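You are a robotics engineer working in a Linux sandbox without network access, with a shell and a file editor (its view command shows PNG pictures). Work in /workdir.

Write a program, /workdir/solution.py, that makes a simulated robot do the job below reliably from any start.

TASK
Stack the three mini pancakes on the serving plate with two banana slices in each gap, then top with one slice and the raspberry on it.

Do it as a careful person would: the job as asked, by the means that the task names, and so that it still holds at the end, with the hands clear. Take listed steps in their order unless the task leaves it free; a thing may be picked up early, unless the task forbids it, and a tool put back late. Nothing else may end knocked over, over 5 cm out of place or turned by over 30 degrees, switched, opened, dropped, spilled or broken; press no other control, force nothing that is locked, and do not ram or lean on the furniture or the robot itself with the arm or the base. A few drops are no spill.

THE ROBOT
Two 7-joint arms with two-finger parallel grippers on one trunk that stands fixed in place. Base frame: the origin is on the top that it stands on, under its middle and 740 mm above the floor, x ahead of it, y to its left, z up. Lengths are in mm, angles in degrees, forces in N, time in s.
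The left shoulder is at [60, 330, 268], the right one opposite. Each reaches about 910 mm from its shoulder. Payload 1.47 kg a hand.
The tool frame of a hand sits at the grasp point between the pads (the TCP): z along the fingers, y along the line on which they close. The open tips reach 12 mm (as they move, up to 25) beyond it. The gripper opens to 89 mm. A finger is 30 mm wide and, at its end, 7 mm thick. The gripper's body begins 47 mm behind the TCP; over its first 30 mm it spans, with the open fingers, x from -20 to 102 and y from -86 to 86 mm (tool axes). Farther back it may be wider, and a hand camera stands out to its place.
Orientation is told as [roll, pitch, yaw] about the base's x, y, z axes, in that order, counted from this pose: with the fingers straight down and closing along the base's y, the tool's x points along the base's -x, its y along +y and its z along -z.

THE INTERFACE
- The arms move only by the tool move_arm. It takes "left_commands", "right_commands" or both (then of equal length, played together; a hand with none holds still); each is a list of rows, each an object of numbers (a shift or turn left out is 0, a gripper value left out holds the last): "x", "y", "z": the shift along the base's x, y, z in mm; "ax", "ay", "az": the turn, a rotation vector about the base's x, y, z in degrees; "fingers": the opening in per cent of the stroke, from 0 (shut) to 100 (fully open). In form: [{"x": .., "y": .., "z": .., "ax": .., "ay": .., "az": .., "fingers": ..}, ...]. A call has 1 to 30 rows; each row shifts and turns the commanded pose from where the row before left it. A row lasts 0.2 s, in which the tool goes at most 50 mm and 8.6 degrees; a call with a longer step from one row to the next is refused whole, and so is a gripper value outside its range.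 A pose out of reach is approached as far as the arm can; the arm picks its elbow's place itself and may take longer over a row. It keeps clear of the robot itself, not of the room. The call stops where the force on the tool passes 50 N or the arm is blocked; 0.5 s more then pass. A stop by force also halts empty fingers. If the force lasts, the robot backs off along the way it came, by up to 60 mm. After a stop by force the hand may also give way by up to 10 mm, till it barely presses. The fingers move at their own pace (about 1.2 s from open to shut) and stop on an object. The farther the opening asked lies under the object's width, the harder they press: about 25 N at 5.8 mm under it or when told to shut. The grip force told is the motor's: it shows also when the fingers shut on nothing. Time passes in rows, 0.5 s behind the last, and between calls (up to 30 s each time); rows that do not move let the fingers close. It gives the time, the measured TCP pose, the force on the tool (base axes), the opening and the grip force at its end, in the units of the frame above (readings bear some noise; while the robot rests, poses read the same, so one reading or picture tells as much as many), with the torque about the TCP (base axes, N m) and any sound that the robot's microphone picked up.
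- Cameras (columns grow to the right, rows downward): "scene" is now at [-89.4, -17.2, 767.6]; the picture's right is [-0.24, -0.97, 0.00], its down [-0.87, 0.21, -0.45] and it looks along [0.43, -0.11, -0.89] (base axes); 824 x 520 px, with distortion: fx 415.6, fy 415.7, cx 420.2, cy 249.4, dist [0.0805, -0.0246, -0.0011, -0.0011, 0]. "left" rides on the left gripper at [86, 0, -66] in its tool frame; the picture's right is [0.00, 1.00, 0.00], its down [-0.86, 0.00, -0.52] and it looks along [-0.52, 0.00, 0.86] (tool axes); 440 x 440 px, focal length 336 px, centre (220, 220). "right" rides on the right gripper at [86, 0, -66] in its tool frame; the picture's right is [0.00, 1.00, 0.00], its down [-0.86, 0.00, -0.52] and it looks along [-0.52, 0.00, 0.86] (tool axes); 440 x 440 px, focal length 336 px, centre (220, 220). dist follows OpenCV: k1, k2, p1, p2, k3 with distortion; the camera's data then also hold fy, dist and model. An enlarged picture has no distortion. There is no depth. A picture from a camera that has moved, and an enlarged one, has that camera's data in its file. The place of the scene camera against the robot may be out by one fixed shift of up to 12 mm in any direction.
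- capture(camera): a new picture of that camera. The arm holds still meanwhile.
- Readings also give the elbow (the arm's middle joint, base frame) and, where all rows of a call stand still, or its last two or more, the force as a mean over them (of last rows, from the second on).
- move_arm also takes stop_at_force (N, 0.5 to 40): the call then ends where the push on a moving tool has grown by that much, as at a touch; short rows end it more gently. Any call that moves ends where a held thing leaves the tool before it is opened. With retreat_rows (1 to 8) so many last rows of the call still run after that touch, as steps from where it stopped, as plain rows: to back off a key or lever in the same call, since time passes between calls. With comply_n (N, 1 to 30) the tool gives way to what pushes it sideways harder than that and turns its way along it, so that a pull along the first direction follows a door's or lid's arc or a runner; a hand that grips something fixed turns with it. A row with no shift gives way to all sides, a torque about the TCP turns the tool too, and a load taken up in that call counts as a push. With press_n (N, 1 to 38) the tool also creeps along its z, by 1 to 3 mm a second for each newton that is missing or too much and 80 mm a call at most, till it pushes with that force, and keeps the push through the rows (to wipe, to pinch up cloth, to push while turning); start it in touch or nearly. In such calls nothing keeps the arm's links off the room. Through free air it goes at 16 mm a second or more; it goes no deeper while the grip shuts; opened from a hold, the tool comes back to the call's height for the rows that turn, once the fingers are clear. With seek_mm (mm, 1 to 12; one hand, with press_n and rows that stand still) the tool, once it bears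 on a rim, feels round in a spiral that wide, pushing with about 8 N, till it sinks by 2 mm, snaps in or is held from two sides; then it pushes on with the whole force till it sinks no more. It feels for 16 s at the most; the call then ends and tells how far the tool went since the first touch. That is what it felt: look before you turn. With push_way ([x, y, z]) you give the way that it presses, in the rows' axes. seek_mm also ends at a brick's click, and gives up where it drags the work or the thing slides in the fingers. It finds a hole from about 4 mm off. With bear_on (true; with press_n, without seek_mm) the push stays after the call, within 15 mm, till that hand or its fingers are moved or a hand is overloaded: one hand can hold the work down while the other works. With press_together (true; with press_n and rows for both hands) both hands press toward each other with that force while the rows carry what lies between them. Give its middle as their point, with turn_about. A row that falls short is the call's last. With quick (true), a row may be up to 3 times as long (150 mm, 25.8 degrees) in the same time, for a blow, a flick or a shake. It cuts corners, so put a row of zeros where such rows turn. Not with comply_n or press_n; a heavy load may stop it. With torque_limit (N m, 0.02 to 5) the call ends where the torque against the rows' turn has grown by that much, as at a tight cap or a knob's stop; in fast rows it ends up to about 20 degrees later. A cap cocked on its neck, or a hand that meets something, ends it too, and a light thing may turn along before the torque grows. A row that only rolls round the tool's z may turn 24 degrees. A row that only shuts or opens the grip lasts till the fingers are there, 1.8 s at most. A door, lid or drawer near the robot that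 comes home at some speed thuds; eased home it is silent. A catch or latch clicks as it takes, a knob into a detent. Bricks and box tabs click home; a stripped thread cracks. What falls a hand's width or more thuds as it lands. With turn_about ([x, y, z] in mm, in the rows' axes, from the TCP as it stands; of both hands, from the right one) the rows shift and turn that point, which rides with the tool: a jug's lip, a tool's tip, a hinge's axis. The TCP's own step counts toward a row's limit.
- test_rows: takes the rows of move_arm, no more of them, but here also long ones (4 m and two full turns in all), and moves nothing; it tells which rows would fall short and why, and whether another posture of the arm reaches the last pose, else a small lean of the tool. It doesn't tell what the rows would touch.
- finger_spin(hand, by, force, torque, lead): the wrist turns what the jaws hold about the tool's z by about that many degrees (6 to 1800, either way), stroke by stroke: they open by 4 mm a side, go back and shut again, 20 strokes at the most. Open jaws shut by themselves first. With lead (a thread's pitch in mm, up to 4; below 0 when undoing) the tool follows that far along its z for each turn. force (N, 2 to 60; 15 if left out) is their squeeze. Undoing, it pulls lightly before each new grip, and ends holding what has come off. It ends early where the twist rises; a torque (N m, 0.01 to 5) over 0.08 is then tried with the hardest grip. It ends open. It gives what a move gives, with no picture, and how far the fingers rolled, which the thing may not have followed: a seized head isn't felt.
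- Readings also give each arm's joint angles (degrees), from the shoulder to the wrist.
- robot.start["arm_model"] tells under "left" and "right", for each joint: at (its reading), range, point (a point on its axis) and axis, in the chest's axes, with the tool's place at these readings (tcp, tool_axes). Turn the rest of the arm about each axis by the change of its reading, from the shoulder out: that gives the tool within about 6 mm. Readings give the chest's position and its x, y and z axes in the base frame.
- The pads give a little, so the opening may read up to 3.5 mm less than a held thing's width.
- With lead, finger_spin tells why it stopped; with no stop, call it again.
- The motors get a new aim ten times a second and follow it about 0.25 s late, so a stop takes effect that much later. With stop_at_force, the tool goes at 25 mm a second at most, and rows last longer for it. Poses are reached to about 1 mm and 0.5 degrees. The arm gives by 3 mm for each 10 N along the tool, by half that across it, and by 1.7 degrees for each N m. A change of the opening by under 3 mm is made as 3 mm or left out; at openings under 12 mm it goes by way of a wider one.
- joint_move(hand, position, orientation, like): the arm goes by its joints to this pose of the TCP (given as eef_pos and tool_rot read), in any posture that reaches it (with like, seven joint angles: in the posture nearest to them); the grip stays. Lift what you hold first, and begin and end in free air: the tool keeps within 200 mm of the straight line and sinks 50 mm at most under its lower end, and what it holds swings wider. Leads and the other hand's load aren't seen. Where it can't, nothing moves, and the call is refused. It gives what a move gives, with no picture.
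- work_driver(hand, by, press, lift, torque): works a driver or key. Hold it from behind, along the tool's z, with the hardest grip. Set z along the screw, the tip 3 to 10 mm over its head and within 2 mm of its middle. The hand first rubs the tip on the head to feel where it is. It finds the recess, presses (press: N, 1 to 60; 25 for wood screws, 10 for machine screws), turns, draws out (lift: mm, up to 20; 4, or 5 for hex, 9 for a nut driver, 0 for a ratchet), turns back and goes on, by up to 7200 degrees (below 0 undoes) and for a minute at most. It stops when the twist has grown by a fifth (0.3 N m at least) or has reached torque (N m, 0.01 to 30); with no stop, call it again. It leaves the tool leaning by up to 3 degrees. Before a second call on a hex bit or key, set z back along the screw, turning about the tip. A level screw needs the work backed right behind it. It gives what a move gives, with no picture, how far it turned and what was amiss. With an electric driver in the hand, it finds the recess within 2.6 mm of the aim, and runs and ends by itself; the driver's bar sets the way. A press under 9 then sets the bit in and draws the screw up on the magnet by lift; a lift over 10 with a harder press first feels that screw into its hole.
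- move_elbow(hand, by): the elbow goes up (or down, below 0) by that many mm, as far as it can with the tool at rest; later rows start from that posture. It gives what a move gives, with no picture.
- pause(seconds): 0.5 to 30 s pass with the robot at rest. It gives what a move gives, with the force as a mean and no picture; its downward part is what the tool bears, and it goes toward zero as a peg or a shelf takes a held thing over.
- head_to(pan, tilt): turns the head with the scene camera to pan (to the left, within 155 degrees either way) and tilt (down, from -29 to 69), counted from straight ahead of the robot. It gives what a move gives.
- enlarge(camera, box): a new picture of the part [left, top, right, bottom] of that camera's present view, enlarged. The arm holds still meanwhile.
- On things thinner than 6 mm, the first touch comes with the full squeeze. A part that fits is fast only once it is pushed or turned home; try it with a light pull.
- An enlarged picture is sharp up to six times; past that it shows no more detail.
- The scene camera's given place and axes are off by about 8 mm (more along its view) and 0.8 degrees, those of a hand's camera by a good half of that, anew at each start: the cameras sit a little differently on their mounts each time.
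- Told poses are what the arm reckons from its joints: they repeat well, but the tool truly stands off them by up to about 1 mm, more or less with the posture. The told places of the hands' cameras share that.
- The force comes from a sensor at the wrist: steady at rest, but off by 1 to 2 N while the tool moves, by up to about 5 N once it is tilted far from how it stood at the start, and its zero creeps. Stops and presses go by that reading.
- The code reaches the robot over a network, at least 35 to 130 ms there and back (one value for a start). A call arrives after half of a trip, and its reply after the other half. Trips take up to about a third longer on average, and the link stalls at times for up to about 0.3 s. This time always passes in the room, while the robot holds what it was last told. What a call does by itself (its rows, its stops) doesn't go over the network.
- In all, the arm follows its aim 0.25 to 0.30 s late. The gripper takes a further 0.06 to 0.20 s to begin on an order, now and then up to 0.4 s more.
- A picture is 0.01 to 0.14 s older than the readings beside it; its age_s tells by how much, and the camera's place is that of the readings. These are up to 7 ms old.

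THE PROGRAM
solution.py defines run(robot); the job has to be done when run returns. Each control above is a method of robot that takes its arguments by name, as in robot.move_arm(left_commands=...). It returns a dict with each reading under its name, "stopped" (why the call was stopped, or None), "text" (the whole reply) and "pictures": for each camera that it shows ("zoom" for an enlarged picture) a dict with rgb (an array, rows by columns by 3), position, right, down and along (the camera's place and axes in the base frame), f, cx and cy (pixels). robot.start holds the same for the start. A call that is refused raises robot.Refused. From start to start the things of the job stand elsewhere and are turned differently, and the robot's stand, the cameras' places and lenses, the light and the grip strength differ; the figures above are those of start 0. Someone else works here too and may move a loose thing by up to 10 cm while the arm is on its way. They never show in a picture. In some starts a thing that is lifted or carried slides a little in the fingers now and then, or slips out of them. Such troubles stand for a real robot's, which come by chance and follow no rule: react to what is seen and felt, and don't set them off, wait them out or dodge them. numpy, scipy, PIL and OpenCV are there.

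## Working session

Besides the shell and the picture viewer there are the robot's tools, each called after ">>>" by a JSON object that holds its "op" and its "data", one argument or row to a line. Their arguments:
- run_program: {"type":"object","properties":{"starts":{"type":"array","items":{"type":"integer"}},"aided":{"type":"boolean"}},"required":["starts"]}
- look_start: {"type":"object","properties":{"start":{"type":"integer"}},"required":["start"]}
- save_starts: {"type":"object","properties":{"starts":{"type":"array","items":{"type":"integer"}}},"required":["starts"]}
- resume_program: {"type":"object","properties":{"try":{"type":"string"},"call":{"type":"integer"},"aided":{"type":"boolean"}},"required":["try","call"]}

Start 0 reads:
time_s: 0.0
left_eef_pos: [456.4, -74.4, 262.2]
left_tool_rot: [0.0, 0.0, 0.0]
left_force: [0.0, 0.0, 0.0]
left_moment: [0.0, 0.0, 0.0]
left_opening: 88.8
left_finger_force: 0.1
left_joint angles: [40.7, 17.9, 5.9, 88.4, -1.9, 73.7, -133.2]
left_elbow: [163.0, 235.1, 531.1]
right_eef_pos: [68.5, -730.3, 314.2]
right_tool_rot: [0.0, 0.0, 0.0]
right_force: [0.0, 0.0, 0.0]
right_moment: [0.0, 0.0, 0.0]
right_opening: 88.8
right_finger_force: 0.1
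right_joint angles: [-79.6, -15.5, -8.0, 118.7, -2.2, 76.7, 93.1]
right_elbow: [48.1, -304.3, 564.0]
chest position: [0.1, -0.0, 268.0]
chest axes: [[1.0, 0.0, 0.0], [0.0, 1.0, 0.0], [0.0, 0.0, 1.0]]
head pan, tilt: [-13.7, 63.4]
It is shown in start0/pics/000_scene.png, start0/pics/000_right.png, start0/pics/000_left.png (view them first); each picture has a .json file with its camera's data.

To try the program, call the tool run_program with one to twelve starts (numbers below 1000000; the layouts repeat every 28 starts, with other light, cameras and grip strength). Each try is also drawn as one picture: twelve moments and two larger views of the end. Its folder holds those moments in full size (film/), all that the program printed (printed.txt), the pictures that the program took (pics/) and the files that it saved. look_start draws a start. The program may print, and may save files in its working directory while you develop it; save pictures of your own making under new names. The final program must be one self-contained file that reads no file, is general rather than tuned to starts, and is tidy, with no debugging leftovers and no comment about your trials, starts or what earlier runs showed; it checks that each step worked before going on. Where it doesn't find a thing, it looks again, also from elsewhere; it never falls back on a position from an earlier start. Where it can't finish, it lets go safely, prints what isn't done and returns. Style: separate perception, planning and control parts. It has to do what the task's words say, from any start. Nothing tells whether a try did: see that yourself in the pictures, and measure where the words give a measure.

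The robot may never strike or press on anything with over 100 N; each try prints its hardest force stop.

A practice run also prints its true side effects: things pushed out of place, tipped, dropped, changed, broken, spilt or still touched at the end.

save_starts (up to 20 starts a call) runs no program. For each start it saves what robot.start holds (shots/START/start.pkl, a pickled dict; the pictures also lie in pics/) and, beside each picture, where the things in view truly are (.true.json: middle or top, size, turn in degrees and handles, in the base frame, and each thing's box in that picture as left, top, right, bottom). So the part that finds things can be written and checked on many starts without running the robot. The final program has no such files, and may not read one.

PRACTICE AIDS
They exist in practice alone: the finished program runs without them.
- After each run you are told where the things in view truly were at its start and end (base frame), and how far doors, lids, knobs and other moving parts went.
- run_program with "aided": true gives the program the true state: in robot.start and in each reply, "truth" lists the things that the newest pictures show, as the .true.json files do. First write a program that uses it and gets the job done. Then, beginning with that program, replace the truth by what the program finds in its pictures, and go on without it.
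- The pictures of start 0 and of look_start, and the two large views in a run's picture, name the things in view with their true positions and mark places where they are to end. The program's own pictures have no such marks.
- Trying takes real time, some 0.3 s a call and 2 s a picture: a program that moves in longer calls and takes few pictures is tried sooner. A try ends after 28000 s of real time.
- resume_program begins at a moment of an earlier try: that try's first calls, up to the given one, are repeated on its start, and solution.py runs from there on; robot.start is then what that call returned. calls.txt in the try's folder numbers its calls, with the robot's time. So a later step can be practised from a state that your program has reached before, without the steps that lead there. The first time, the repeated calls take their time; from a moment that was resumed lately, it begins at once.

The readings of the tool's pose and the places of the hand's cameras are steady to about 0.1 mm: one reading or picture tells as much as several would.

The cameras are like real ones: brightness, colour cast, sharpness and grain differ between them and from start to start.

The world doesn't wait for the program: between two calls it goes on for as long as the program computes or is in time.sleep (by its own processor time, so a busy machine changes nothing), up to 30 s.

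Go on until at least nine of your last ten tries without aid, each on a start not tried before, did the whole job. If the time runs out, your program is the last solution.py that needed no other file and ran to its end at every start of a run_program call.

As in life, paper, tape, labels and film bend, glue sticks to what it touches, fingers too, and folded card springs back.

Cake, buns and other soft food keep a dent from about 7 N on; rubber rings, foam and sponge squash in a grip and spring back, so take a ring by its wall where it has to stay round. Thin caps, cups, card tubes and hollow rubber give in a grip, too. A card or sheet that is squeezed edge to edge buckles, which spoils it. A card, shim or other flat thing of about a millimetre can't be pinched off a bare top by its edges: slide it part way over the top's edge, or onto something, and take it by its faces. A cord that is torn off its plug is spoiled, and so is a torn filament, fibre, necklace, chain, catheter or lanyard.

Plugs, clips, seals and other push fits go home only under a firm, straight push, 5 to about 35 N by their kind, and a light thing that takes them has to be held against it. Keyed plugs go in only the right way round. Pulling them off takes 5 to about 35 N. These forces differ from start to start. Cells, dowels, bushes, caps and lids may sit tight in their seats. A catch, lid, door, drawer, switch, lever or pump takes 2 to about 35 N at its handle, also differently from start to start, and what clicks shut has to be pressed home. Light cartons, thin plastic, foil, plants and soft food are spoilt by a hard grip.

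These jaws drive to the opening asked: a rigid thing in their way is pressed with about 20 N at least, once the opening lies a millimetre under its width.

```bash
cd /workdir; ls -laR . | head -50; cat start0/pics/*.json; nproc; python3 -V; pip list 2>/dev/null | head -50
```

```text
.:
total 16
drwxr-xr-x  4 agent agent 4096 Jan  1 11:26 .
drwxr-xr-x 22 root  root  4096 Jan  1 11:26 ..
drwxr-xr-x  2 agent agent 4096 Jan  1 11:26 pics
drwxr-xr-x  3 agent agent 4096 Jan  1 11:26 start0

./pics:
total 8
drwxr-xr-x 2 agent agent 4096 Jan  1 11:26 .
drwxr-xr-x 4 agent agent 4096 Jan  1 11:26 ..

./start0:
total 12
drwxr-xr-x 3 agent agent 4096 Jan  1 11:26 .
drwxr-xr-x 4 agent agent 4096 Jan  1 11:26 ..
drwxr-xr-x 2 agent agent 4096 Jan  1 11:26 pics

./start0/pics:
total 984
drwxr-xr-x 2 agent agent   4096 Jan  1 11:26 .
drwxr-xr-x 3 agent agent   4096 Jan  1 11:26 ..
-rw-r--r-- 1 agent agent    194 Jan  1  1970 000_left.json
-rw-r--r-- 1 agent agent 209881 Jan  1  1970 000_left.png
-rw-r--r-- 1 agent agent    194 Jan  1  1970 000_right.json
-rw-r--r-- 1 agent agent 202233 Jan  1  1970 000_right.png
-rw-r--r-- 1 agent agent    276 Jan  1  1970 000_scene.json
-rw-r--r-- 1 agent agent 569233 Jan  1  1970 000_scene.png
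{"position": [370.8, -73.6, 327.8], "right": [-0.0009, 1.0, -0.0006], "down": [0.8561, 0.0012, 0.5169], "along": [0.5169, -0.0001, -0.8561], "f": 335.6, "cx": 220.0, "cy": 220.0, "age_s": 0.096}{"position": [-18.9, -730.9, 381.4], "right": [-0.0016, 1.0, -0.0012], "down": [0.8558, 0.002, 0.5174], "along": [0.5174, -0.0001, -0.8558], "f": 335.6, "cx": 220.0, "cy": 220.0, "age_s": 0.074}{"position": [-89.4, -17.2, 767.6], "right": [-0.2365, -0.9716, 0.0], "down": [-0.8691, 0.2116, -0.4471], "along": [0.4344, -0.1057, -0.8945], "f": 415.6, "cx": 420.2, "cy": 249.4, "fy": 415.7, "dist": [0.0805, -0.0246, -0.0011, -0.0011, 0], "model": "radial", "age_s": 0.098}2
Python 3.13.15
```

View /workdir/start0/pics/000_scene.png

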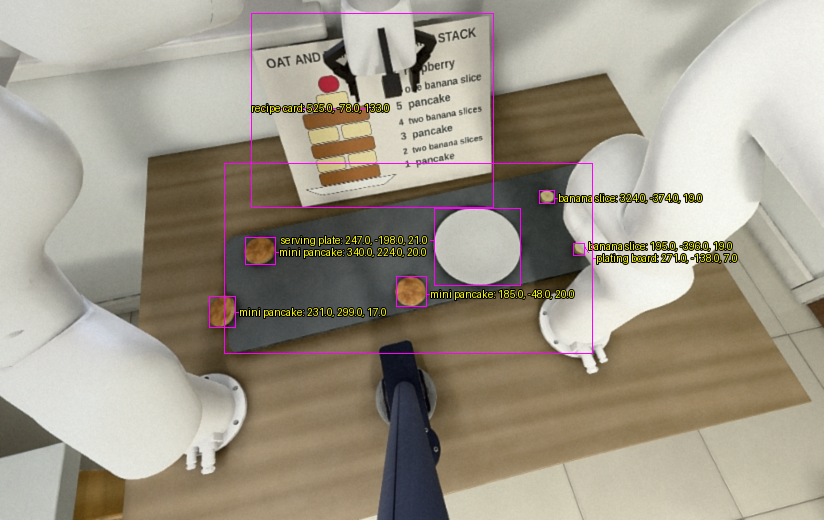

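View /workdir/start0/pics/000_left.png

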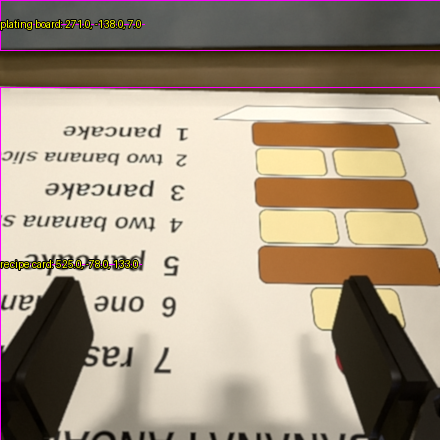

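View /workdir/start0/pics/000_right.png

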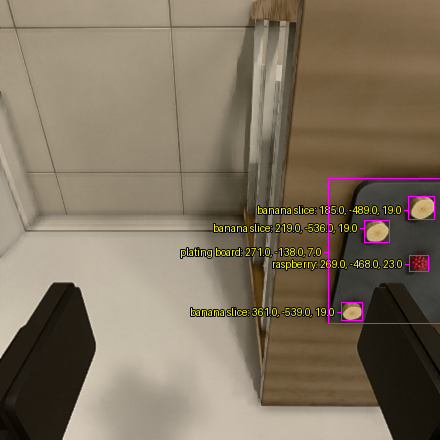

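>>> {"op": "save_starts", "data": {
  "starts": [0,1,2,3,4,5,6,7,8,9,10,11,12,13]
}}

```text
shots/0: start.pkl, pics/000_scene.true.json, pics/000_right.true.json, pics/000_left.true.json
shots/1: start.pkl, pics/000_scene.true.json, pics/000_right.true.json, pics/000_left.true.json
shots/2: start.pkl, pics/000_scene.true.json, pics/000_right.true.json, pics/000_left.true.json
shots/3: start.pkl, pics/000_scene.true.json, pics/000_right.true.json, pics/000_left.true.json
shots/4: start.pkl, pics/000_scene.true.json, pics/000_right.true.json, pics/000_left.true.json
shots/5: start.pkl, pics/000_scene.true.json, pics/000_right.true.json, pics/000_left.true.json
shots/6: start.pkl, pics/000_scene.true.json, pics/000_right.true.json, pics/000_left.true.json
shots/7: start.pkl, pics/000_scene.true.json, pics/000_right.true.json, pics/000_left.true.json
shots/8: start.pkl, pics/000_scene.true.json, pics/000_right.true.json, pics/000_left.true.json
shots/9: start.pkl, pics/000_scene.true.json, pics/000_right.true.json, pics/000_left.true.json
shots/10: start.pkl, pics/000_scene.true.json, pics/000_right.true.json, pics/000_left.true.json
shots/11: start.pkl, pics/000_scene.true.json, pics/000_right.true.json, pics/000_left.true.json
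shots/12: start.pkl, pics/000_scene.true.json, pics/000_right.true.json, pics/000_left.true.json
shots/13: start.pkl, pics/000_scene.true.json, pics/000_right.true.json, pics/000_left.true.json
```

```bash
cd /workdir; ls -R shots | head -40; cat shots/0/pics/*.true.json; python3 -c "
import pickle
d=pickle.load(open('shots/0/start.pkl','rb'))
for k,v in d.items():
    if k=='pictures':
        for c,p in v.items(): print(c,{a:(b if a!='rgb' else b.shape) for a,b in p.items()})
    else: print(k,repr(v))
"
```

```text
shots:
0
1
10
11
12
13
2
3
4
5
6
7
8
9

shots/0:
pics
start.pkl

shots/0/pics:
000_left.json
000_left.png
000_left.true.json
000_right.json
000_right.png
000_right.true.json
000_scene.json
000_scene.png
000_scene.true.json

shots/1:
pics
start.pkl

shots/1/pics:
000_left.json
000_left.png
000_left.true.json
000_right.json
{"time_s": 0.0, "things": [{"name": "mini pancake", "centre": [231.0, 299.0, 17.0], "size": [58.0, 58.0, 11.0], "yaw": -166.0, "tilt": 26, "foot_top_z": [-4.0, 37.0]}, {"name": "mini pancake", "centre": [185.0, -48.0, 20.0], "size": [58.0, 58.0, 11.0], "yaw": -20.0, "tilt": 0, "foot_top_z": [14.0, 25.0]}, {"name": "mini pancake", "centre": [340.0, 224.0, 20.0], "size": [58.0, 58.0, 11.0], "yaw": -108.0, "tilt": 0, "foot_top_z": [14.0, 25.0]}, {"name": "banana slice", "centre": [185.0, -489.0, 19.0], "size": [27.0, 26.0, 10.0], "yaw": 24.0, "tilt": 0, "foot_top_z": [14.0, 24.0]}, {"name": "banana slice", "centre": [324.0, -374.0, 19.0], "size": [27.0, 26.0, 10.0], "yaw": 0.0, "tilt": 0, "foot_top_z": [14.0, 24.0]}, {"name": "banana slice", "centre": [361.0, -539.0, 19.0], "size": [27.0, 26.0, 10.0], "yaw": 9.0, "tilt": 0, "foot_top_z": [14.0, 24.0]}, {"name": "banana slice", "centre": [195.0, -396.0, 19.0], "size": [27.0, 26.0, 10.0], "yaw":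 -13.0, "tilt": 0, "foot_top_z": [14.0, 24.0]}, {"name": "banana slice", "centre": [219.0, -536.0, 19.0], "size": [27.0, 26.0, 10.0], "yaw": -164.0, "tilt": 0, "foot_top_z": [14.0, 24.0]}, {"name": "raspberry", "centre": [269.0, -468.0, 23.0], "size": [21.0, 20.0, 18.0], "yaw": 123.0, "tilt": 0, "foot_top_z": [14.0, 32.0]}, {"name": "serving plate", "centre": [247.0, -198.0, 21.0], "size": [170.0, 170.0, 14.0], "yaw": -90.0, "tilt": 0, "foot_top_z": [14.0, 28.0]}, {"name": "recipe card", "centre": [525.0, -78.0, 133.0], "size": [420.0, 193.0, 265.0], "yaw": -91.0, "tilt": 0, "foot_top_z": [0.0, 265.0], "box": [0, 87, 440, 440]}, {"name": "plating board", "centre": [271.0, -138.0, 7.0], "size": [860.0, 240.0, 14.0], "yaw": -90.0, "tilt": 0, "foot_top_z": [0.0, 14.0], "box": [0, 0, 440, 50]}]}{"time_s": 0.0, "things": [{"name": "mini pancake", "centre": [231.0, 299.0, 17.0], "size": [58.0, 58.0, 11.0], "yaw": -166.0, "tilt": 26, "foot_top_z": [-4.0, 37.0]}, {"name": "mini pancake", "centre": [185.0, -48.0, 20.0], "size": [58.0, 58.0, 11.0], "yaw": -20.0, "tilt": 0, "foot_top_z": [14.0, 25.0]}, {"name": "mini pancake", "centre": [340.0, 224.0, 20.0], "size": [58.0, 58.0, 11.0], "yaw": -108.0, "tilt": 0, "foot_top_z": [14.0, 25.0]}, {"name": "banana slice", "centre": [185.0, -489.0, 19.0], "size": [27.0, 26.0, 10.0], "yaw": 24.0, "tilt": 0, "foot_top_z": [14.0, 24.0], "box": [408, 196, 434, 219]}, {"name": "banana slice", "centre": [324.0, -374.0, 19.0], "size": [27.0, 26.0, 10.0], "yaw": 0.0, "tilt": 0, "foot_top_z": [14.0, 24.0]}, {"name": "banana slice", "centre": [361.0, -539.0, 19.0], "size": [27.0, 26.0, 10.0], "yaw": 9.0, "tilt": 0, "foot_top_z": [14.0, 24.0], "box": [341, 302, 362, 320]}, {"name": "banana slice", "centre": [195.0, -396.0, 19.0], "size": [27.0, 26.0,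 10.0], "yaw": -13.0, "tilt": 0, "foot_top_z": [14.0, 24.0]}, {"name": "banana slice", "centre": [219.0, -536.0, 19.0], "size": [27.0, 26.0, 10.0], "yaw": -164.0, "tilt": 0, "foot_top_z": [14.0, 24.0], "box": [364, 220, 389, 242]}, {"name": "raspberry", "centre": [269.0, -468.0, 23.0], "size": [21.0, 20.0, 18.0], "yaw": 123.0, "tilt": 0, "foot_top_z": [14.0, 32.0], "box": [409, 255, 428, 271]}, {"name": "serving plate", "centre": [247.0, -198.0, 21.0], "size": [170.0, 170.0, 14.0], "yaw": -90.0, "tilt": 0, "foot_top_z": [14.0, 28.0]}, {"name": "recipe card", "centre": [525.0, -78.0, 133.0], "size": [420.0, 193.0, 265.0], "yaw": -91.0, "tilt": 0, "foot_top_z": [0.0, 265.0]}, {"name": "plating board", "centre": [271.0, -138.0, 7.0], "size": [860.0, 240.0, 14.0], "yaw": -90.0, "tilt": 0, "foot_top_z": [0.0, 14.0], "box": [328, 178, 440, 323]}]}{"time_s": 0.0, "things": [{"name": "mini pancake", "centre": [231.0, 299.0, 17.0], "size": [58.0, 58.0, 11.0], "yaw": -166.0, "tilt": 26, "foot_top_z": [-4.0, 37.0], "box": [209, 296, 235, 327]}, {"name": "mini pancake", "centre": [185.0, -48.0, 20.0], "size": [58.0, 58.0, 11.0], "yaw": -20.0, "tilt": 0, "foot_top_z": [14.0, 25.0], "box": [396, 276, 426, 306]}, {"name": "mini pancake", "centre": [340.0, 224.0, 20.0], "size": [58.0, 58.0, 11.0], "yaw": -108.0, "tilt": 0, "foot_top_z": [14.0, 25.0], "box": [245, 237, 275, 264]}, {"name": "banana slice", "centre": [185.0, -489.0, 19.0], "size": [27.0, 26.0, 10.0], "yaw": 24.0, "tilt": 0, "foot_top_z": [14.0, 24.0]}, {"name": "banana slice", "centre": [324.0, -374.0, 19.0], "size": [27.0, 26.0, 10.0], "yaw": 0.0, "tilt": 0, "foot_top_z": [14.0, 24.0], "box": [539, 190, 554, 203]}, {"name": "banana slice", "centre": [361.0, -539.0, 19.0], "size": [27.0, 26.0, 10.0], "yaw": 9.0, "tilt": 0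, "foot_top_z": [14.0, 24.0]}, {"name": "banana slice", "centre": [195.0, -396.0, 19.0], "size": [27.0, 26.0, 10.0], "yaw": -13.0, "tilt": 0, "foot_top_z": [14.0, 24.0], "box": [573, 243, 584, 255]}, {"name": "banana slice", "centre": [219.0, -536.0, 19.0], "size": [27.0, 26.0, 10.0], "yaw": -164.0, "tilt": 0, "foot_top_z": [14.0, 24.0]}, {"name": "raspberry", "centre": [269.0, -468.0, 23.0], "size": [21.0, 20.0, 18.0], "yaw": 123.0, "tilt": 0, "foot_top_z": [14.0, 32.0]}, {"name": "serving plate", "centre": [247.0, -198.0, 21.0], "size": [170.0, 170.0, 14.0], "yaw": -90.0, "tilt": 0, "foot_top_z": [14.0, 28.0], "box": [434, 208, 520, 285]}, {"name": "recipe card", "centre": [525.0, -78.0, 133.0], "size": [420.0, 193.0, 265.0], "yaw": -91.0, "tilt": 0, "foot_top_z": [0.0, 265.0], "box": [251, 13, 493, 207]}, {"name": "plating board", "centre": [271.0, -138.0, 7.0], "size": [860.0, 240.0, 14.0], "yaw": -90.0, "tilt": 0, "foot_top_z": [0.0, 14.0], "box": [224, 163, 592, 353]}]}stopped None
text 'time_s: 0.0\nleft_eef_pos: [456.4, -74.4, 262.2]\nleft_tool_rot: [0.0, 0.0, 0.0]\nleft_force: [0.0, 0.0, 0.0]\nleft_moment: [0.0, 0.0, 0.0]\nleft_opening: 88.8\nleft_finger_force: 0.1\nleft_joint angles: [40.7, 17.9, 5.9, 88.4, -1.9, 73.7, -133.2]\nleft_elbow: [163.0, 235.1, 531.1]\nright_eef_pos: [68.5, -730.3, 314.2]\nright_tool_rot: [0.0, 0.0, 0.0]\nright_force: [0.0, 0.0, 0.0]\nright_moment: [0.0, 0.0, 0.0]\nright_opening: 88.8\nright_finger_force: 0.1\nright_joint angles: [-79.6, -15.5, -8.0, 118.7, -2.2, 76.7, 93.1]\nright_elbow: [48.1, -304.3, 564.0]\nchest position: [0.1, -0.0, 268.0]\nchest axes: [[1.0, 0.0, 0.0], [0.0, 1.0, 0.0], [0.0, 0.0, 1.0]]\nhead pan, tilt: [-13.7, 63.4]'
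time_s 0.0
left_eef_pos [456.4, -74.4, 262.2]
left_tool_rot [0.0, 0.0, 0.0]
left_force [0.0, 0.0, 0.0]
left_moment [0.0, 0.0, 0.0]
left_opening 88.8
left_finger_force 0.1
left_joint angles [40.7, 17.9, 5.9, 88.4, -1.9, 73.7, -133.2]
left_elbow [163.0, 235.1, 531.1]
right_eef_pos [68.5, -730.3, 314.2]
right_tool_rot [0.0, 0.0, 0.0]
right_force [0.0, 0.0, 0.0]
right_moment [0.0, 0.0, 0.0]
right_opening 88.8
right_finger_force 0.1
right_joint angles [-79.6, -15.5, -8.0, 118.7, -2.2, 76.7, 93.1]
right_elbow [48.1, -304.3, 564.0]
chest position [0.1, -0.0, 268.0]
chest axes [[1.0, 0.0, 0.0], [0.0, 1.0, 0.0], [0.0, 0.0, 1.0]]
head pan, tilt [-13.7, 63.4]
scene {'position': array([-89.4, -17.2, 767.6]), 'right': array([-0.2365, -0.9716,  0.    ]), 'down': array([-0.8691,  0.2116, -0.4471]), 'along': array([ 0.4344, -0.1057, -0.8945]), 'f': 415.6, 'cx': 420.2, 'cy': 249.4, 'fy': 415.7, 'dist': array([ 0.0805, -0.0246, -0.0011, -0.0011,  0.    ]), 'model': 'radial', 'age_s': 0.098, 'rgb': (520, 824, 3)}
right {'position': array([ -18.9, -730.9,  381.4]), 'right': array([-0.0016,  1.    , -0.0012]), 'down': array([0.8558, 0.002 , 0.5174]), 'along': array([ 5.174e-01, -1.000e-04, -8.558e-01]), 'f': 335.6, 'cx': 220.0, 'cy': 220.0, 'age_s': 0.074, 'rgb': (440, 440, 3)}
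left {'position': array([370.8, -73.6, 327.8]), 'right': array([-9.e-04,  1.e+00, -6.e-04]), 'down': array([0.8561, 0.0012, 0.5169]), 'along': array([ 5.169e-01, -1.000e-04, -8.561e-01]), 'f': 335.6, 'cx': 220.0, 'cy': 220.0, 'age_s': 0.096, 'rgb': (440, 440, 3)}
arm_model {'left': {'at': [40.66, 17.95, 5.9, 88.44, -1.87, 73.73, -133.24], 'range': [[-175.0, 175.0], [-116.0, 118.0], [-175.0, 175.0], [-3.0, 181.0], [-175.0, 175.0], [-95.0, 178.0], [-175.0, 175.0]], 'point': [[60.0, 330.0, 0.0], [60.0, 330.0, 0.0], [128.5, 271.2, 278.8], [162.7, 234.7, 262.7], [404.5, -19.0, 240.9], [404.5, -19.0, 240.9], [456.4, -74.4, 143.9]], 'axis': [[0.0, 0.0, -1.0], [0.6515, 0.7586, 0.0], [-0.2338, 0.2008, -0.9513], [0.7222, 0.6909, -0.0317], [-0.6571, 0.6997, 0.2805], [0.7289, 0.6846, -0.0003], [0.0005, -0.0001, 1.0]], 'slides': [False, False, False, False, False, False, False], 'tcp': [456.4, -74.4, -5.9], 'tool_axes': [[-1.0, 0.0006, 0.0005], [0.0006, 1.0, 0.0001], [-0.0005, 0.0001, -1.0]]}, 'right': {'at': [-79.62, -15.49, -8.01, 118.65, -2.2, 76.69, 93.14], 'range': [[-175.0, 175.0], [-116.0, 118.0], [-175.0, 175.0], [-3.0, 181.0], [-175.0, 175.0], [-95.0, 178.0], [-175.0, 175.0]], 'point': [[60.0, -330.0, 0.0], [60.0, -330.0, 0.0], [45.9, -253.0, 282.4], [47.7, -303.6, 296.3], [64.1, -654.4, 292.9], [64.1, -654.4, 292.9], [68.3, -730.3, 195.9]], 'axis': [[0.0, 0.0, 1.0], [0.9836, 0.1803, 0.0], [-0.0482, 0.2627, 0.9637], [0.9982, 0.0463, 0.0372], [0.0537, -0.9717, -0.23], [0.9985, 0.0552, -0.0001], [-0.0001, -0.0003, -1.0]], 'slides': [False, False, False, False, False, False, False], 'tcp': [68.3, -730.3, 46.1], 'tool_axes': [[-1.0, -0.0004, 0.0001], [-0.0004, 1.0, -0.0003], [-0.0001, -0.0003, -1.0]]}}
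```

>>> {"op": "save_starts", "data": {
  "starts": [14,15,16,17,18,19,20,21,22,23,24,25,26,27]
}}

```text
shots/14: start.pkl, pics/000_scene.true.json, pics/000_right.true.json, pics/000_left.true.json
shots/15: start.pkl, pics/000_scene.true.json, pics/000_right.true.json, pics/000_left.true.json
shots/16: start.pkl, pics/000_scene.true.json, pics/000_right.true.json, pics/000_left.true.json
shots/17: start.pkl, pics/000_scene.true.json, pics/000_right.true.json, pics/000_left.true.json
shots/18: start.pkl, pics/000_scene.true.json, pics/000_right.true.json, pics/000_left.true.json
shots/19: start.pkl, pics/000_scene.true.json, pics/000_right.true.json, pics/000_left.true.json
shots/20: start.pkl, pics/000_scene.true.json, pics/000_right.true.json, pics/000_left.true.json
shots/21: start.pkl, pics/000_scene.true.json, pics/000_right.true.json, pics/000_left.true.json
shots/22: start.pkl, pics/000_scene.true.json, pics/000_right.true.json, pics/000_left.true.json
shots/23: start.pkl, pics/000_scene.true.json, pics/000_right.true.json, pics/000_left.true.json
shots/24: start.pkl, pics/000_scene.true.json, pics/000_right.true.json, pics/000_left.true.json
shots/25: start.pkl, pics/000_scene.true.json, pics/000_right.true.json, pics/000_left.true.json
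shots/26: start.pkl, pics/000_scene.true.json, pics/000_right.true.json, pics/000_left.true.json
shots/27: start.pkl, pics/000_scene.true.json, pics/000_right.true.json, pics/000_left.true.json
```

```bash
cd /workdir; python3 -c "
import pickle,json,glob
for s in range(28):
    try: d=pickle.load(open(f'shots/{s}/start.pkl','rb'))
    except Exception as e: print(s,e); continue
    t=json.load(open(f'shots/{s}/pics/000_scene.true.json'))
    print('==',s,d['left_eef_pos'],d['left_tool_rot'],d['right_eef_pos'],d['right_tool_rot'],d['head pan, tilt'],d['chest position'],d['pictures']['scene']['position'],d['pictures']['scene']['f'])
    for x in t['things']: print('   ',x['name'],x['centre'],x['size'],x['yaw'],x['tilt'],x['foot_top_z'])
"
```

```text
== 0 [456.4, -74.4, 262.2] [0.0, 0.0, 0.0] [68.5, -730.3, 314.2] [0.0, 0.0, 0.0] [-13.7, 63.4] [0.1, -0.0, 268.0] [-89.4 -17.2 767.6] 415.6
    mini pancake [231.0, 299.0, 17.0] [58.0, 58.0, 11.0] -166.0 26 [-4.0, 37.0]
    mini pancake [185.0, -48.0, 20.0] [58.0, 58.0, 11.0] -20.0 0 [14.0, 25.0]
    mini pancake [340.0, 224.0, 20.0] [58.0, 58.0, 11.0] -108.0 0 [14.0, 25.0]
    banana slice [185.0, -489.0, 19.0] [27.0, 26.0, 10.0] 24.0 0 [14.0, 24.0]
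    banana slice [324.0, -374.0, 19.0] [27.0, 26.0, 10.0] 0.0 0 [14.0, 24.0]
    banana slice [361.0, -539.0, 19.0] [27.0, 26.0, 10.0] 9.0 0 [14.0, 24.0]
    banana slice [195.0, -396.0, 19.0] [27.0, 26.0, 10.0] -13.0 0 [14.0, 24.0]
    banana slice [219.0, -536.0, 19.0] [27.0, 26.0, 10.0] -164.0 0 [14.0, 24.0]
    raspberry [269.0, -468.0, 23.0] [21.0, 20.0, 18.0] 123.0 0 [14.0, 32.0]
    serving plate [247.0, -198.0, 21.0] [170.0, 170.0, 14.0] -90.0 0 [14.0, 28.0]
    recipe card [525.0, -78.0, 133.0] [420.0, 193.0, 265.0] -91.0 0 [0.0, 265.0]
    plating board [271.0, -138.0, 7.0] [860.0, 240.0, 14.0] -90.0 0 [0.0, 14.0]Traceback (most recent call last):
  File "<string>", line 7, in <module>
    print('==',s,d['left_eef_pos'],d['left_tool_rot'],d['right_eef_pos'],d['right_tool_rot'],d['head pan, tilt'],d['chest position'],d['pictures']['scene']['position'],d['pictures']['scene']['f'])
                                                                                             ~^^^^^^^^^^^^^^^^^^
KeyError: 'head pan, tilt'
```

```bash
cd /workdir; python3 -c "
import pickle,json,glob
for s in range(28):
    d=pickle.load(open(f'shots/{s}/start.pkl','rb'))
    t=json.load(open(f'shots/{s}/pics/000_scene.true.json'))
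    print('==',s,d['left_eef_pos'],d['left_tool_rot'],d['right_eef_pos'],d['right_tool_rot'],d.get('head pan, tilt'),d.get('chest position'),d['pictures']['scene']['position'],d['pictures']['scene']['f'],d['pictures']['scene']['rgb'].shape, list(d['pictures']))
    g={}
    for x in t['things']: g.setdefault(x['name'],[]).append(x)
    for n,l in g.items():
        print('   ',n,l[0]['size'],[(*map(int,x['centre']),int(x['yaw']))+((('tilt',x['tilt']),) if x['tilt'] else ()) for x in l], set(tuple(x['size']) for x in l) if len(set(tuple(x['size']) for x in l))>1 else '')
"
```

```text
== 0 [456.4, -74.4, 262.2] [0.0, 0.0, 0.0] [68.5, -730.3, 314.2] [0.0, 0.0, 0.0] [-13.7, 63.4] [0.1, -0.0, 268.0] [-89.4 -17.2 767.6] 415.6 (520, 824, 3) ['scene', 'right', 'left']
    mini pancake [58.0, 58.0, 11.0] [(231, 299, 17, -166, ('tilt', 26)), (185, -48, 20, -20), (340, 224, 20, -108)] 
    banana slice [27.0, 26.0, 10.0] [(185, -489, 19, 24), (324, -374, 19, 0), (361, -539, 19, 9), (195, -396, 19, -13), (219, -536, 19, -164)] 
    raspberry [21.0, 20.0, 18.0] [(269, -468, 23, 123)] 
    serving plate [170.0, 170.0, 14.0] [(247, -198, 21, -90)] 
    recipe card [420.0, 193.0, 265.0] [(525, -78, 133, -91)] 
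    plating board [860.0, 240.0, 14.0] [(271, -138, 7, -90)] 
== 1 [389.8, -39.0, 336.3] [0.0, 0.0, 0.0] [363.0, -466.3, 330.2] [0.0, 0.0, 0.0] None [0.2, 0.2, 268.0] [ -52.8  100.3 1046.4] 532.4 (520, 824, 3) ['scene', 'right', 'left']
    mini pancake [58.0, 58.0, 11.0] [(234, 175, 20, 112), (372, 206, 20, -24), (243, 281, 20, 20)] 
    banana slice [27.0, 26.0, 10.0] [(406, -539, 19, 63), (434, -454, 19, 31), (291, -519, 19, -134), (306, -439, 19, -61), (374, -415, 19, 45)] 
    raspberry [21.0, 20.0, 18.0] [(402, -338, 23, -113)] 
    serving plate [170.0, 170.0, 14.0] [(359, -129, 21, 7)] 
    recipe card [420.0, 193.0, 265.0] [(574, -119, 133, -90)] 
    plating board [860.0, 240.0, 14.0] [(329, -117, 7, -88)] 
== 2 [385.0, -71.4, 318.8] [0.0, 0.0, 0.0] [68.3, -730.4, 342.9] [0.0, 0.0, 0.0] [-5.9, 62.6] [0.1, 0.1, 268.0] [-86.4  -7.5 768.6] 345.4 (520, 824, 3) ['scene', 'right', 'left']
    mini pancake [58.0, 58.0, 11.0] [(219, 58, 20, 151), (317, 180, 20, -120), (257, 313, 20, 81)] 
    banana slice [27.0, 26.0, 10.0] [(212, -362, 19, 116), (370, -341, 19, 175), (363, -499, 19, 58), (284, -538, 12, -28, ('tilt', 42)), (220, -462, 19, -65)] 
    raspberry [21.0, 20.0, 18.0] [(271, -484, 23, 77)] 
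    serving plate [170.0, 170.0, 14.0] [(312, -171, 21, 11)] 
    recipe card [420.0, 193.0, 265.0] [(528, -95, 133, -91)] 
    plating board [860.0, 240.0, 14.0] [(286, -98, 7, -90)] 
== 3 [457.3, -70.8, 256.8] [0.1, 0.1, 0.1] [68.3, -730.3, 337.6] [0.0, 0.0, 0.0] None [0.1, 0.1, 267.9] [ -822.8 -1241.8  1148.3] 712.2 (520, 824, 3) ['scene', 'right', 'left']
    mini pancake [58.0, 58.0, 11.0] [(209, 42, 20, -3), (337, 249, 20, -76), (216, 233, 20, -132)] 
    banana slice [27.0, 26.0, 10.0] [(358, -329, 19, 110), (248, -540, 13, 66, ('tilt', 53)), (328, -524, 19, -135), (356, -387, 19, 93), (261, -380, 19, -171)] 
    raspberry [21.0, 20.0, 18.0] [(266, -438, 23, -47)] 
    serving plate [170.0, 170.0, 14.0] [(240, -140, 21, -123)] 
    recipe card [420.0, 193.0, 265.0] [(522, -139, 133, -92)] 
    plating board [860.0, 240.0, 14.0] [(282, -102, 7, -90)] 
== 4 [388.3, -51.3, 290.8] [0.0, 0.0, 0.0] [68.1, -730.2, 280.3] [0.0, 0.0, 0.0] [-21.2, 63.5] [0.1, 0.0, 268.0] [-92.3 -26.3 767.5] 386.1 (520, 824, 3) ['scene', 'right', 'left']
    mini pancake [58.0, 58.0, 11.0] [(184, 82, 20, 87), (331, 187, 20, 173), (221, 242, 20, -79)] 
    banana slice [27.0, 26.0, 10.0] [(218, -573, 19, -102), (360, -589, 19, 8), (309, -505, 19, -84)] 
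    raspberry [21.0, 20.0, 18.0] [(232, -490, 23, -45)] 
    serving plate [170.0, 170.0, 14.0] [(261, -148, 21, 48)] 
    recipe card [420.0, 193.0, 265.0] [(524, -247, 133, -89)] 
    plating board [860.0, 240.0, 14.0] [(266, -170, 7, -89)] 
== 5 [461.6, -34.8, 230.7] [0.0, 0.0, 0.0] [347.4, -478.5, 329.1] [0.0, 0.0, 0.0] None [0.1, -0.0, 268.0] [-8.0000e-01  8.7800e+01  1.0667e+03] 521.5 (520, 824, 3) ['scene', 'right', 'left']
    mini pancake [58.0, 58.0, 11.0] [(253, 210, 20, 52), (422, 151, 20, 168), (341, 298, 16, 106, ('tilt', 24))] 
    banana slice [27.0, 26.0, 10.0] [(241, -10, 19, 110), (233, -537, 19, 34), (233, -474, 19, -30), (421, -454, 19, 99), (355, -553, 19, -148)] 
    raspberry [21.0, 20.0, 18.0] [(381, -442, 23, -177)] 
    serving plate [170.0, 170.0, 14.0] [(349, -164, 21, 64)] 
    recipe card [420.0, 193.0, 265.0] [(581, -105, 133, -90)] 
    plating board [860.0, 240.0, 14.0] [(328, -142, 7, -91)] 
== 6 [461.2, -35.8, 229.8] [0.0, 0.0, 0.0] [446.9, -453.5, 302.4] [0.1, -0.1, 0.2] [-5.5, 58.9] [0.1, -0.1, 267.9] [-80.9  -7.5 773.6] 343.5 (520, 824, 3) ['scene', 'right', 'left']
    mini pancake [58.0, 58.0, 11.0] [(189, 193, 20, -7), (300, 184, 20, 75), (272, 297, 20, -82)] 
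    banana slice [27.0, 26.0, 10.0] [(216, 28, 19, 128), (327, -282, 19, 56), (209, -305, 19, 95), (377, -336, 19, -93)] 
    serving plate [170.0, 170.0, 14.0] [(245, -110, 21, -90)] 
    recipe card [420.0, 193.0, 265.0] [(508, -30, 133, -91)] 
    plating board [860.0, 240.0, 14.0] [(270, -50, 7, -90)] 
== 7 [461.9, 31.6, 334.4] [0.0, -0.1, 0.0] [101.9, -728.1, 287.2] [0.0, 0.0, 0.0] None [-0.1, -0.0, 268.0] [ 39.8 798.3 368.2] 646.0 (520, 824, 3) ['scene', 'right', 'left']
    mini pancake [58.0, 58.0, 11.0] [(221, 339, 16, -56, ('tilt', 25)), (205, -23, 20, -29), (273, 195, 20, 85)] 
    banana slice [27.0, 26.0, 10.0] [(185, -486, 19, 84), (216, -334, 19, 11), (309, -475, 19, 176), (320, -340, 19, 174), (264, -542, 12, -46, ('tilt', 35))] 
    raspberry [21.0, 20.0, 18.0] [(374, -439, 23, 156)] 
    serving plate [170.0, 170.0, 14.0] [(310, -181, 21, -80)] 
    recipe card [420.0, 193.0, 265.0] [(529, -28, 133, -91)] 
    plating board [860.0, 240.0, 14.0] [(270, -100, 7, -90)] 
== 8 [385.4, -70.2, 349.6] [0.0, 0.1, 0.0] [68.3, -730.7, 360.4] [0.0, 0.0, 0.0] [-6.6, 63.5] [-0.0, 0.1, 268.1] [-88.   -8.2 767.4] 368.1 (520, 824, 3) ['scene', 'right', 'left']
    mini pancake [58.0, 58.0, 11.0] [(207, 79, 20, -81), (362, 200, 20, -72), (213, 241, 20, -57)] 
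    banana slice [27.0, 26.0, 10.0] [(183, -502, 19, 170), (364, -421, 19, -129), (301, -449, 19, -44), (198, -457, 19, 154), (322, -367, 19, -68)] 
    raspberry [21.0, 20.0, 18.0] [(301, -504, 23, -122)] 
    serving plate [170.0, 170.0, 14.0] [(246, -110, 21, 44)] 
    recipe card [420.0, 193.0, 265.0] [(526, -86, 133, -90)] 
    plating board [860.0, 240.0, 14.0] [(279, -85, 7, -92)] 
== 9 [514.0, -3.2, 294.0] [0.0, 0.1, 0.0] [68.3, -730.3, 253.3] [0.0, 0.0, -0.1] None [-0.1, 0.1, 268.0] [ -30.  -297.5 1133. ] 712.2 (520, 824, 3) ['scene', 'right', 'left']
    mini pancake [58.0, 58.0, 11.0] [(195, 23, 20, 119), (222, 291, 20, 105), (367, 176, 20, -96)] 
    banana slice [27.0, 26.0, 10.0] [(262, -439, 19, 80), (293, -391, 19, 85), (196, -459, 19, 125), (337, -424, 19, 1), (329, -338, 19, 43)] 
    raspberry [21.0, 20.0, 18.0] [(248, -535, 8, 28, ('tilt', 125))] 
    serving plate [170.0, 170.0, 14.0] [(248, -140, 21, -90)] 
    recipe card [420.0, 193.0, 265.0] [(522, -56, 133, -89)] 
    plating board [860.0, 240.0, 14.0] [(274, -80, 7, -90)] 
== 10 [389.1, -43.8, 324.8] [0.0, 0.0, 0.1] [420.7, -480.9, 312.6] [0.0, 0.0, -0.1] None [0.0, 0.1, 267.9] [ -390.3 -1007.    830.3] 712.2 (520, 824, 3) ['scene', 'right', 'left']
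    mini pancake [58.0, 58.0, 11.0] [(197, 57, 20, 114), (366, 177, 20, -88), (235, 336, 20, 114)] 
    banana slice [27.0, 26.0, 10.0] [(359, -450, 19, 4), (300, -452, 19, -164), (190, -308, 19, 26), (186, -451, 19, -19), (339, -336, 19, 155)] 
    raspberry [21.0, 20.0, 18.0] [(271, -324, 23, -127)] 
    serving plate [170.0, 170.0, 14.0] [(256, -114, 21, -91)] 
    recipe card [420.0, 193.0, 265.0] [(527, -28, 133, -91)] 
    plating board [860.0, 240.0, 14.0] [(282, -54, 7, -91)] 
== 11 [462.9, -8.8, 352.0] [0.0, 0.0, 0.0] [67.9, -730.4, 300.3] [-0.1, 0.1, 0.1] [-18.4, 64.0] [-0.1, 0.0, 268.0] [-91.9 -22.7 766.9] 326.6 (520, 824, 3) ['scene', 'right', 'left']
    mini pancake [58.0, 58.0, 11.0] [(219, 50, 20, -64), (318, 274, 20, 147), (226, 141, 20, 156)] 
    banana slice [27.0, 26.0, 10.0] [(198, -371, 19, 58), (366, -356, 19, 37), (209, -493, 19, -169), (281, -500, 19, 96)] 
    raspberry [21.0, 20.0, 18.0] [(319, -391, 23, 90)] 
    serving plate [170.0, 170.0, 14.0] [(317, -173, 21, -97)] 
    recipe card [420.0, 193.0, 265.0] [(526, -86, 133, -90)] 
    plating board [860.0, 240.0, 14.0] [(266, -80, 7, -90)] 
== 12 [432.2, 367.2, 250.7] [0.0, 0.0, 0.0] [497.8, -11.5, 271.2] [0.1, 0.0, -0.1] None [0.1, -0.2, 267.9] [  50.9  185.3 1082.9] 674.9 (520, 824, 3) ['scene', 'right', 'left']
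    mini pancake [58.0, 58.0, 11.0] [(381, 533, 20, -37), (309, 404, 20, -103), (271, 568, 20, 159)] 
    banana slice [27.0, 26.0, 10.0] [(262, -80, 19, 166), (399, -207, 19, 10), (344, -112, 19, -50), (244, -221, 19, 81), (335, -282, 13, -67, ('tilt', 46))] 
    raspberry [21.0, 20.0, 18.0] [(403, -262, 23, -138)] 
    serving plate [170.0, 170.0, 14.0] [(301, 238, 21, 61)] 
    recipe card [420.0, 193.0, 265.0] [(575, 211, 133, -90)] 
    plating board [860.0, 240.0, 14.0] [(321, 156, 7, -90)] 
== 13 [463.0, -10.1, 355.0] [0.0, 0.0, 0.0] [324.3, -432.6, 359.6] [0.0, 0.0, 0.0] None [0.2, -0.1, 268.0] [  20.5  144.3 1033.3] 658.6 (520, 824, 3) ['scene', 'right', 'left']
    mini pancake [58.0, 58.0, 11.0] [(219, -41, 20, -77), (200, 89, 20, -88), (234, 288, 20, -166)] 
    banana slice [27.0, 26.0, 10.0] [(259, -533, 19, -17), (341, -341, 19, 92), (205, -513, 19, 123), (213, -308, 19, -151), (348, -475, 19, -11)] 
    raspberry [21.0, 20.0, 18.0] [(307, -384, 23, -82)] 
    serving plate [170.0, 170.0, 14.0] [(245, -178, 21, -88)] 
    recipe card [420.0, 193.0, 265.0] [(526, -44, 133, -91)] 
    plating board [860.0, 240.0, 14.0] [(268, -117, 7, -88)] 
== 14 [462.4, -17.7, 281.6] [0.0, 0.0, 0.0] [400.7, -500.3, 305.3] [0.0, 0.0, 0.0] [0.3, 65.5] [-0.0, -0.1, 268.1] [-9.050e+01  3.000e-01  7.651e+02] 316.9 (520, 824, 3) ['scene', 'right', 'left']
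    mini pancake [58.0, 58.0, 11.0] [(207, 16, 20, -169), (223, 182, 20, 3), (259, 307, 20, 128)] 
    banana slice [27.0, 26.0, 10.0] [(193, -274, 19, -156), (354, -298, 19, 90), (363, -399, 19, 73), (231, -330, 19, -13)] 
    raspberry [21.0, 20.0, 18.0] [(290, -283, 23, -41)] 
    serving plate [170.0, 170.0, 14.0] [(246, -122, 21, -91)] 
    recipe card [420.0, 193.0, 265.0] [(516, -11, 133, -89)] 
    plating board [860.0, 240.0, 14.0] [(271, -62, 7, -91)] 
== 15 [462.8, 3.9, 251.4] [0.0, -0.1, 0.0] [371.3, -427.1, 302.7] [0.1, -0.1, 0.0] None [-0.1, -0.0, 268.1] [  37.2   16.3 1078.3] 640.7 (520, 824, 3) ['scene', 'right', 'left']
    mini pancake [58.0, 58.0, 11.0] [(233, 160, 20, 20), (413, 177, 20, -176), (296, 337, 20, 16)] 
    banana slice [27.0, 26.0, 10.0] [(333, -326, 19, -88), (418, -289, 19, -155), (247, -102, 19, 19), (265, -292, 19, -166), (284, -428, 19, 6)] 
    raspberry [21.0, 20.0, 18.0] [(292, -508, 8, 20, ('tilt', 124))] 
    serving plate [170.0, 170.0, 14.0] [(374, -133, 21, 93)] 
    recipe card [420.0, 193.0, 265.0] [(580, -61, 133, -89)] 
    plating board [860.0, 240.0, 14.0] [(321, -54, 7, -89)] 
== 16 [390.5, -30.2, 331.1] [0.0, 0.0, 0.0] [68.6, -730.5, 294.8] [0.0, 0.0, 0.0] [-19.0, 63.4] [-0.0, 0.1, 268.1] [-91.2 -23.7 767.7] 324.6 (520, 824, 3) ['scene', 'right', 'left']
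    mini pancake [58.0, 58.0, 11.0] [(224, 8, 20, 147), (197, 132, 20, 67), (243, 226, 20, 108)] 
    banana slice [27.0, 26.0, 10.0] [(384, -402, 19, 90), (210, -337, 19, -130), (263, -537, 19, 94), (222, -460, 19, -63)] 
    raspberry [21.0, 20.0, 18.0] [(238, -601, 8, 121, ('tilt', 124))] 
    serving plate [170.0, 170.0, 14.0] [(284, -160, 21, 155)] 
    recipe card [420.0, 193.0, 265.0] [(526, -136, 133, -90)] 
    plating board [860.0, 240.0, 14.0] [(280, -148, 7, -89)] 
== 17 [386.6, -62.3, 281.0] [0.0, 0.0, 0.0] [68.4, -730.6, 281.8] [-0.1, 0.0, 0.0] None [0.0, 0.0, 268.0] [-423.2  448.5  693.8] 712.2 (520, 824, 3) ['scene', 'right', 'left']
    mini pancake [58.0, 58.0, 11.0] [(216, -3, 20, -38), (189, 134, 20, 55)] 
    banana slice [27.0, 26.0, 10.0] [(235, -485, 19, -61), (304, -451, 19, -128), (195, -339, 19, 125), (321, -325, 19, 44)] 
    raspberry [21.0, 20.0, 18.0] [(373, -401, 23, 100)] 
    serving plate [170.0, 170.0, 14.0] [(249, -184, 21, 5)] 
    recipe card [420.0, 193.0, 265.0] [(528, -38, 133, -90)] 
    plating board [860.0, 240.0, 14.0] [(269, -91, 7, -88)] 
== 18 [463.1, -0.4, 294.5] [0.0, 0.0, 0.0] [69.1, -729.5, 288.2] [-0.1, 0.1, -0.1] None [0.0, -0.2, 268.0] [-165.   373.1  931.2] 455.7 (520, 824, 3) ['scene', 'right', 'left']
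    mini pancake [58.0, 58.0, 11.0] [(190, 23, 20, 82), (221, 118, 20, 20)] 
    banana slice [27.0, 26.0, 10.0] [(272, -518, 19, -163), (223, -478, 19, -152), (255, -325, 19, 174), (328, -543, 13, 2, ('tilt', 90)), (318, -354, 19, 48)] 
    raspberry [21.0, 20.0, 18.0] [(318, -430, 23, 124)] 
    serving plate [170.0, 170.0, 14.0] [(245, -160, 21, -90)] 
    recipe card [420.0, 193.0, 265.0] [(517, -126, 133, -90)] 
    plating board [860.0, 240.0, 14.0] [(270, -100, 7, -90)] 
== 19 [513.0, -20.5, 278.0] [0.0, 0.0, 0.0] [68.1, -730.0, 300.0] [0.1, 0.0, 0.0] None [0.2, -0.1, 267.9] [ -41.7 -132.6 1148. ] 712.2 (520, 824, 3) ['scene', 'right', 'left']
    mini pancake [58.0, 58.0, 11.0] [(184, 183, 20, 125), (340, 224, 20, -9), (202, 273, 20, 107)] 
    banana slice [27.0, 26.0, 10.0] [(206, -49, 19, 97), (334, -340, 19, -7), (191, -449, 19, -61), (350, -499, 19, 152), (324, -394, 19, -160)] 
    raspberry [21.0, 20.0, 18.0] [(257, -531, 23, -109)] 
    serving plate [170.0, 170.0, 14.0] [(235, -198, 21, 106)] 
    recipe card [420.0, 193.0, 265.0] [(525, -189, 133, -92)] 
    plating board [860.0, 240.0, 14.0] [(274, -110, 7, -89)] 
== 20 [462.7, -11.3, 342.5] [0.0, 0.0, 0.0] [68.4, -729.8, 273.6] [0.1, 0.0, 0.0] [-15.5, 64.5] [0.0, 0.0, 268.1] [-91.5 -19.  766.3] 330.7 (520, 824, 3) ['scene', 'right', 'left']
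    mini pancake [58.0, 58.0, 11.0] [(217, 36, 20, -104), (335, 182, 20, -81), (221, 331, 20, 121)] 
    banana slice [27.0, 26.0, 10.0] [(347, -409, 19, 118), (198, -498, 19, 167), (284, -377, 19, 129), (360, -357, 19, 114), (297, -505, 19, -105)] 
    serving plate [170.0, 170.0, 14.0] [(244, -151, 21, -93)] 
    recipe card [420.0, 193.0, 265.0] [(526, -86, 133, -90)] 
    plating board [860.0, 240.0, 14.0] [(271, -92, 7, -93)] 
== 21 [458.7, -59.6, 230.8] [0.0, 0.0, 0.0] [187.3, -709.9, 294.3] [0.0, 0.0, 0.0] None [-0.1, -0.0, 267.9] [  22.1 -140.7 1146.5] 712.2 (520, 824, 3) ['scene', 'right', 'left']
    mini pancake [58.0, 58.0, 11.0] [(274, 167, 20, -29), (342, 268, 20, 164), (432, 135, 20, 121)] 
    banana slice [27.0, 26.0, 10.0] [(437, -471, 19, 122), (367, -392, 19, 157), (383, -549, 19, 12), (260, -496, 19, -33), (268, -556, 19, -73)] 
    raspberry [21.0, 20.0, 18.0] [(434, -424, 23, 76)] 
    serving plate [170.0, 170.0, 14.0] [(339, -135, 21, 115)] 
    recipe card [420.0, 193.0, 265.0] [(576, -136, 133, -90)] 
    plating board [860.0, 240.0, 14.0] [(333, -132, 7, -90)] 
== 22 [462.6, -6.7, 290.8] [0.0, 0.0, 0.0] [443.9, -461.1, 282.7] [0.0, 0.0, 0.1] None [-0.0, 0.0, 268.1] [-146.5  248.3  870.8] 472.1 (520, 824, 3) ['scene', 'right', 'left']
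    mini pancake [58.0, 58.0, 11.0] [(194, -11, 20, 3), (302, 180, 20, 167), (181, 176, 20, 79)] 
    banana slice [27.0, 26.0, 10.0] [(359, -485, 19, 141), (196, -436, 19, -171), (211, -315, 19, 117), (346, -435, 19, 40)] 
    raspberry [21.0, 20.0, 18.0] [(349, -387, 23, -115)] 
    serving plate [170.0, 170.0, 14.0] [(313, -157, 21, -172)] 
    recipe card [420.0, 193.0, 265.0] [(528, -92, 133, -91)] 
    plating board [860.0, 240.0, 14.0] [(267, -100, 7, -89)] 
== 23 [391.6, 396.9, 308.4] [0.0, 0.0, 0.0] [462.6, -14.3, 302.2] [0.0, 0.0, 0.0] None [0.1, 0.0, 267.8] [   1.9  -74.7 1026. ] 615.5 (520, 824, 3) ['scene', 'right', 'left']
    mini pancake [58.0, 58.0, 11.0] [(246, 509, 20, -108), (421, 488, 20, -50), (331, 489, 20, 106)] 
    banana slice [27.0, 26.0, 10.0] [(272, -184, 19, 59), (390, -159, 19, -67), (243, -54, 19, 88), (321, -217, 19, 113), (418, -110, 19, -146)] 
    raspberry [21.0, 20.0, 18.0] [(377, -214, 23, -166)] 
    serving plate [170.0, 170.0, 14.0] [(341, 246, 21, -88)] 
    recipe card [420.0, 193.0, 265.0] [(579, 168, 133, -89)] 
    plating board [860.0, 240.0, 14.0] [(324, 189, 7, -91)] 
== 24 [462.0, -17.9, 348.0] [0.0, 0.0, -0.1] [369.4, -395.8, 336.9] [0.0, 0.0, 0.0] None [-0.0, -0.1, 268.0] [ -20.    85.5 1040.6] 699.2 (520, 824, 3) ['scene', 'right', 'left']
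    mini pancake [58.0, 58.0, 11.0] [(201, 15, 20, 104), (343, 268, 20, -39), (231, 290, 20, -28)] 
    banana slice [27.0, 26.0, 10.0] [(317, -344, 19, -64), (215, -472, 19, 119), (379, -436, 19, 101), (324, -472, 19, 81), (261, -329, 19, 90)] 
    raspberry [21.0, 20.0, 18.0] [(188, -209, 23, -114)] 
    serving plate [170.0, 170.0, 14.0] [(321, -130, 21, 93)] 
    recipe card [420.0, 193.0, 265.0] [(526, -86, 133, -90)] 
    plating board [860.0, 240.0, 14.0] [(279, -102, 7, -91)] 
== 25 [462.3, -11.4, 271.2] [0.0, 0.0, 0.0] [68.3, -730.4, 322.0] [0.0, 0.0, 0.0] None [0.2, 0.0, 268.0] [  -71.5 -1146.5   350.6] 712.2 (520, 824, 3) ['scene', 'right', 'left']
    mini pancake [58.0, 58.0, 11.0] [(186, -15, 20, 46), (220, 219, 20, 24), (280, 324, 20, 154)] 
    banana slice [27.0, 26.0, 10.0] [(214, -335, 19, -72), (359, -380, 19, -124), (370, -431, 19, -144), (275, -388, 19, -57), (264, -516, 19, -78)] 
    raspberry [21.0, 20.0, 18.0] [(201, -528, 23, 20)] 
    serving plate [170.0, 170.0, 14.0] [(278, -161, 21, -172)] 
    recipe card [420.0, 193.0, 265.0] [(528, -103, 133, -88)] 
    plating board [860.0, 240.0, 14.0] [(275, -98, 7, -89)] 
== 26 [462.6, -17.8, 279.7] [0.0, 0.0, 0.0] [68.6, -730.6, 294.0] [0.0, 0.0, 0.1] None [-0.0, 0.1, 268.0] [-117.4  271.6  979.3] 611.1 (520, 824, 3) ['scene', 'right', 'left']
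    mini pancake [58.0, 58.0, 11.0] [(223, 92, 20, 54), (207, -35, 20, 137), (259, 271, 20, -156)] 
    banana slice [27.0, 26.0, 10.0] [(193, -511, 19, 50), (348, -526, 19, 50), (386, -375, 19, -5), (338, -463, 19, 159), (232, -342, 19, 152)] 
    raspberry [21.0, 20.0, 18.0] [(327, -391, 23, 70)] 
    serving plate [170.0, 170.0, 14.0] [(263, -193, 21, -98)] 
    recipe card [420.0, 193.0, 265.0] [(530, -91, 133, -91)] 
    plating board [860.0, 240.0, 14.0] [(277, -148, 7, -89)] 
== 27 [456.0, -78.9, 275.1] [0.0, 0.0, 0.0] [68.2, -730.6, 340.3] [0.0, 0.0, 0.0] None [0.1, -0.2, 268.1] [ -34.8 -309.6 1125.8] 712.2 (520, 824, 3) ['scene', 'right', 'left']
    mini pancake [58.0, 58.0, 11.0] [(191, 56, 20, -21), (226, 157, 20, -79), (346, 186, 20, -3)] 
    banana slice [27.0, 26.0, 10.0] [(262, -413, 19, -172), (316, -437, 19, 86), (220, -519, 19, 155), (318, -385, 19, -24)] 
    raspberry [21.0, 20.0, 18.0] [(337, -520, 23, 139)] 
    serving plate [170.0, 170.0, 14.0] [(325, -139, 21, -93)] 
    recipe card [420.0, 193.0, 265.0] [(531, -54, 133, -90)] 
    plating board [860.0, 240.0, 14.0] [(270, -100, 7, -90)] 
```

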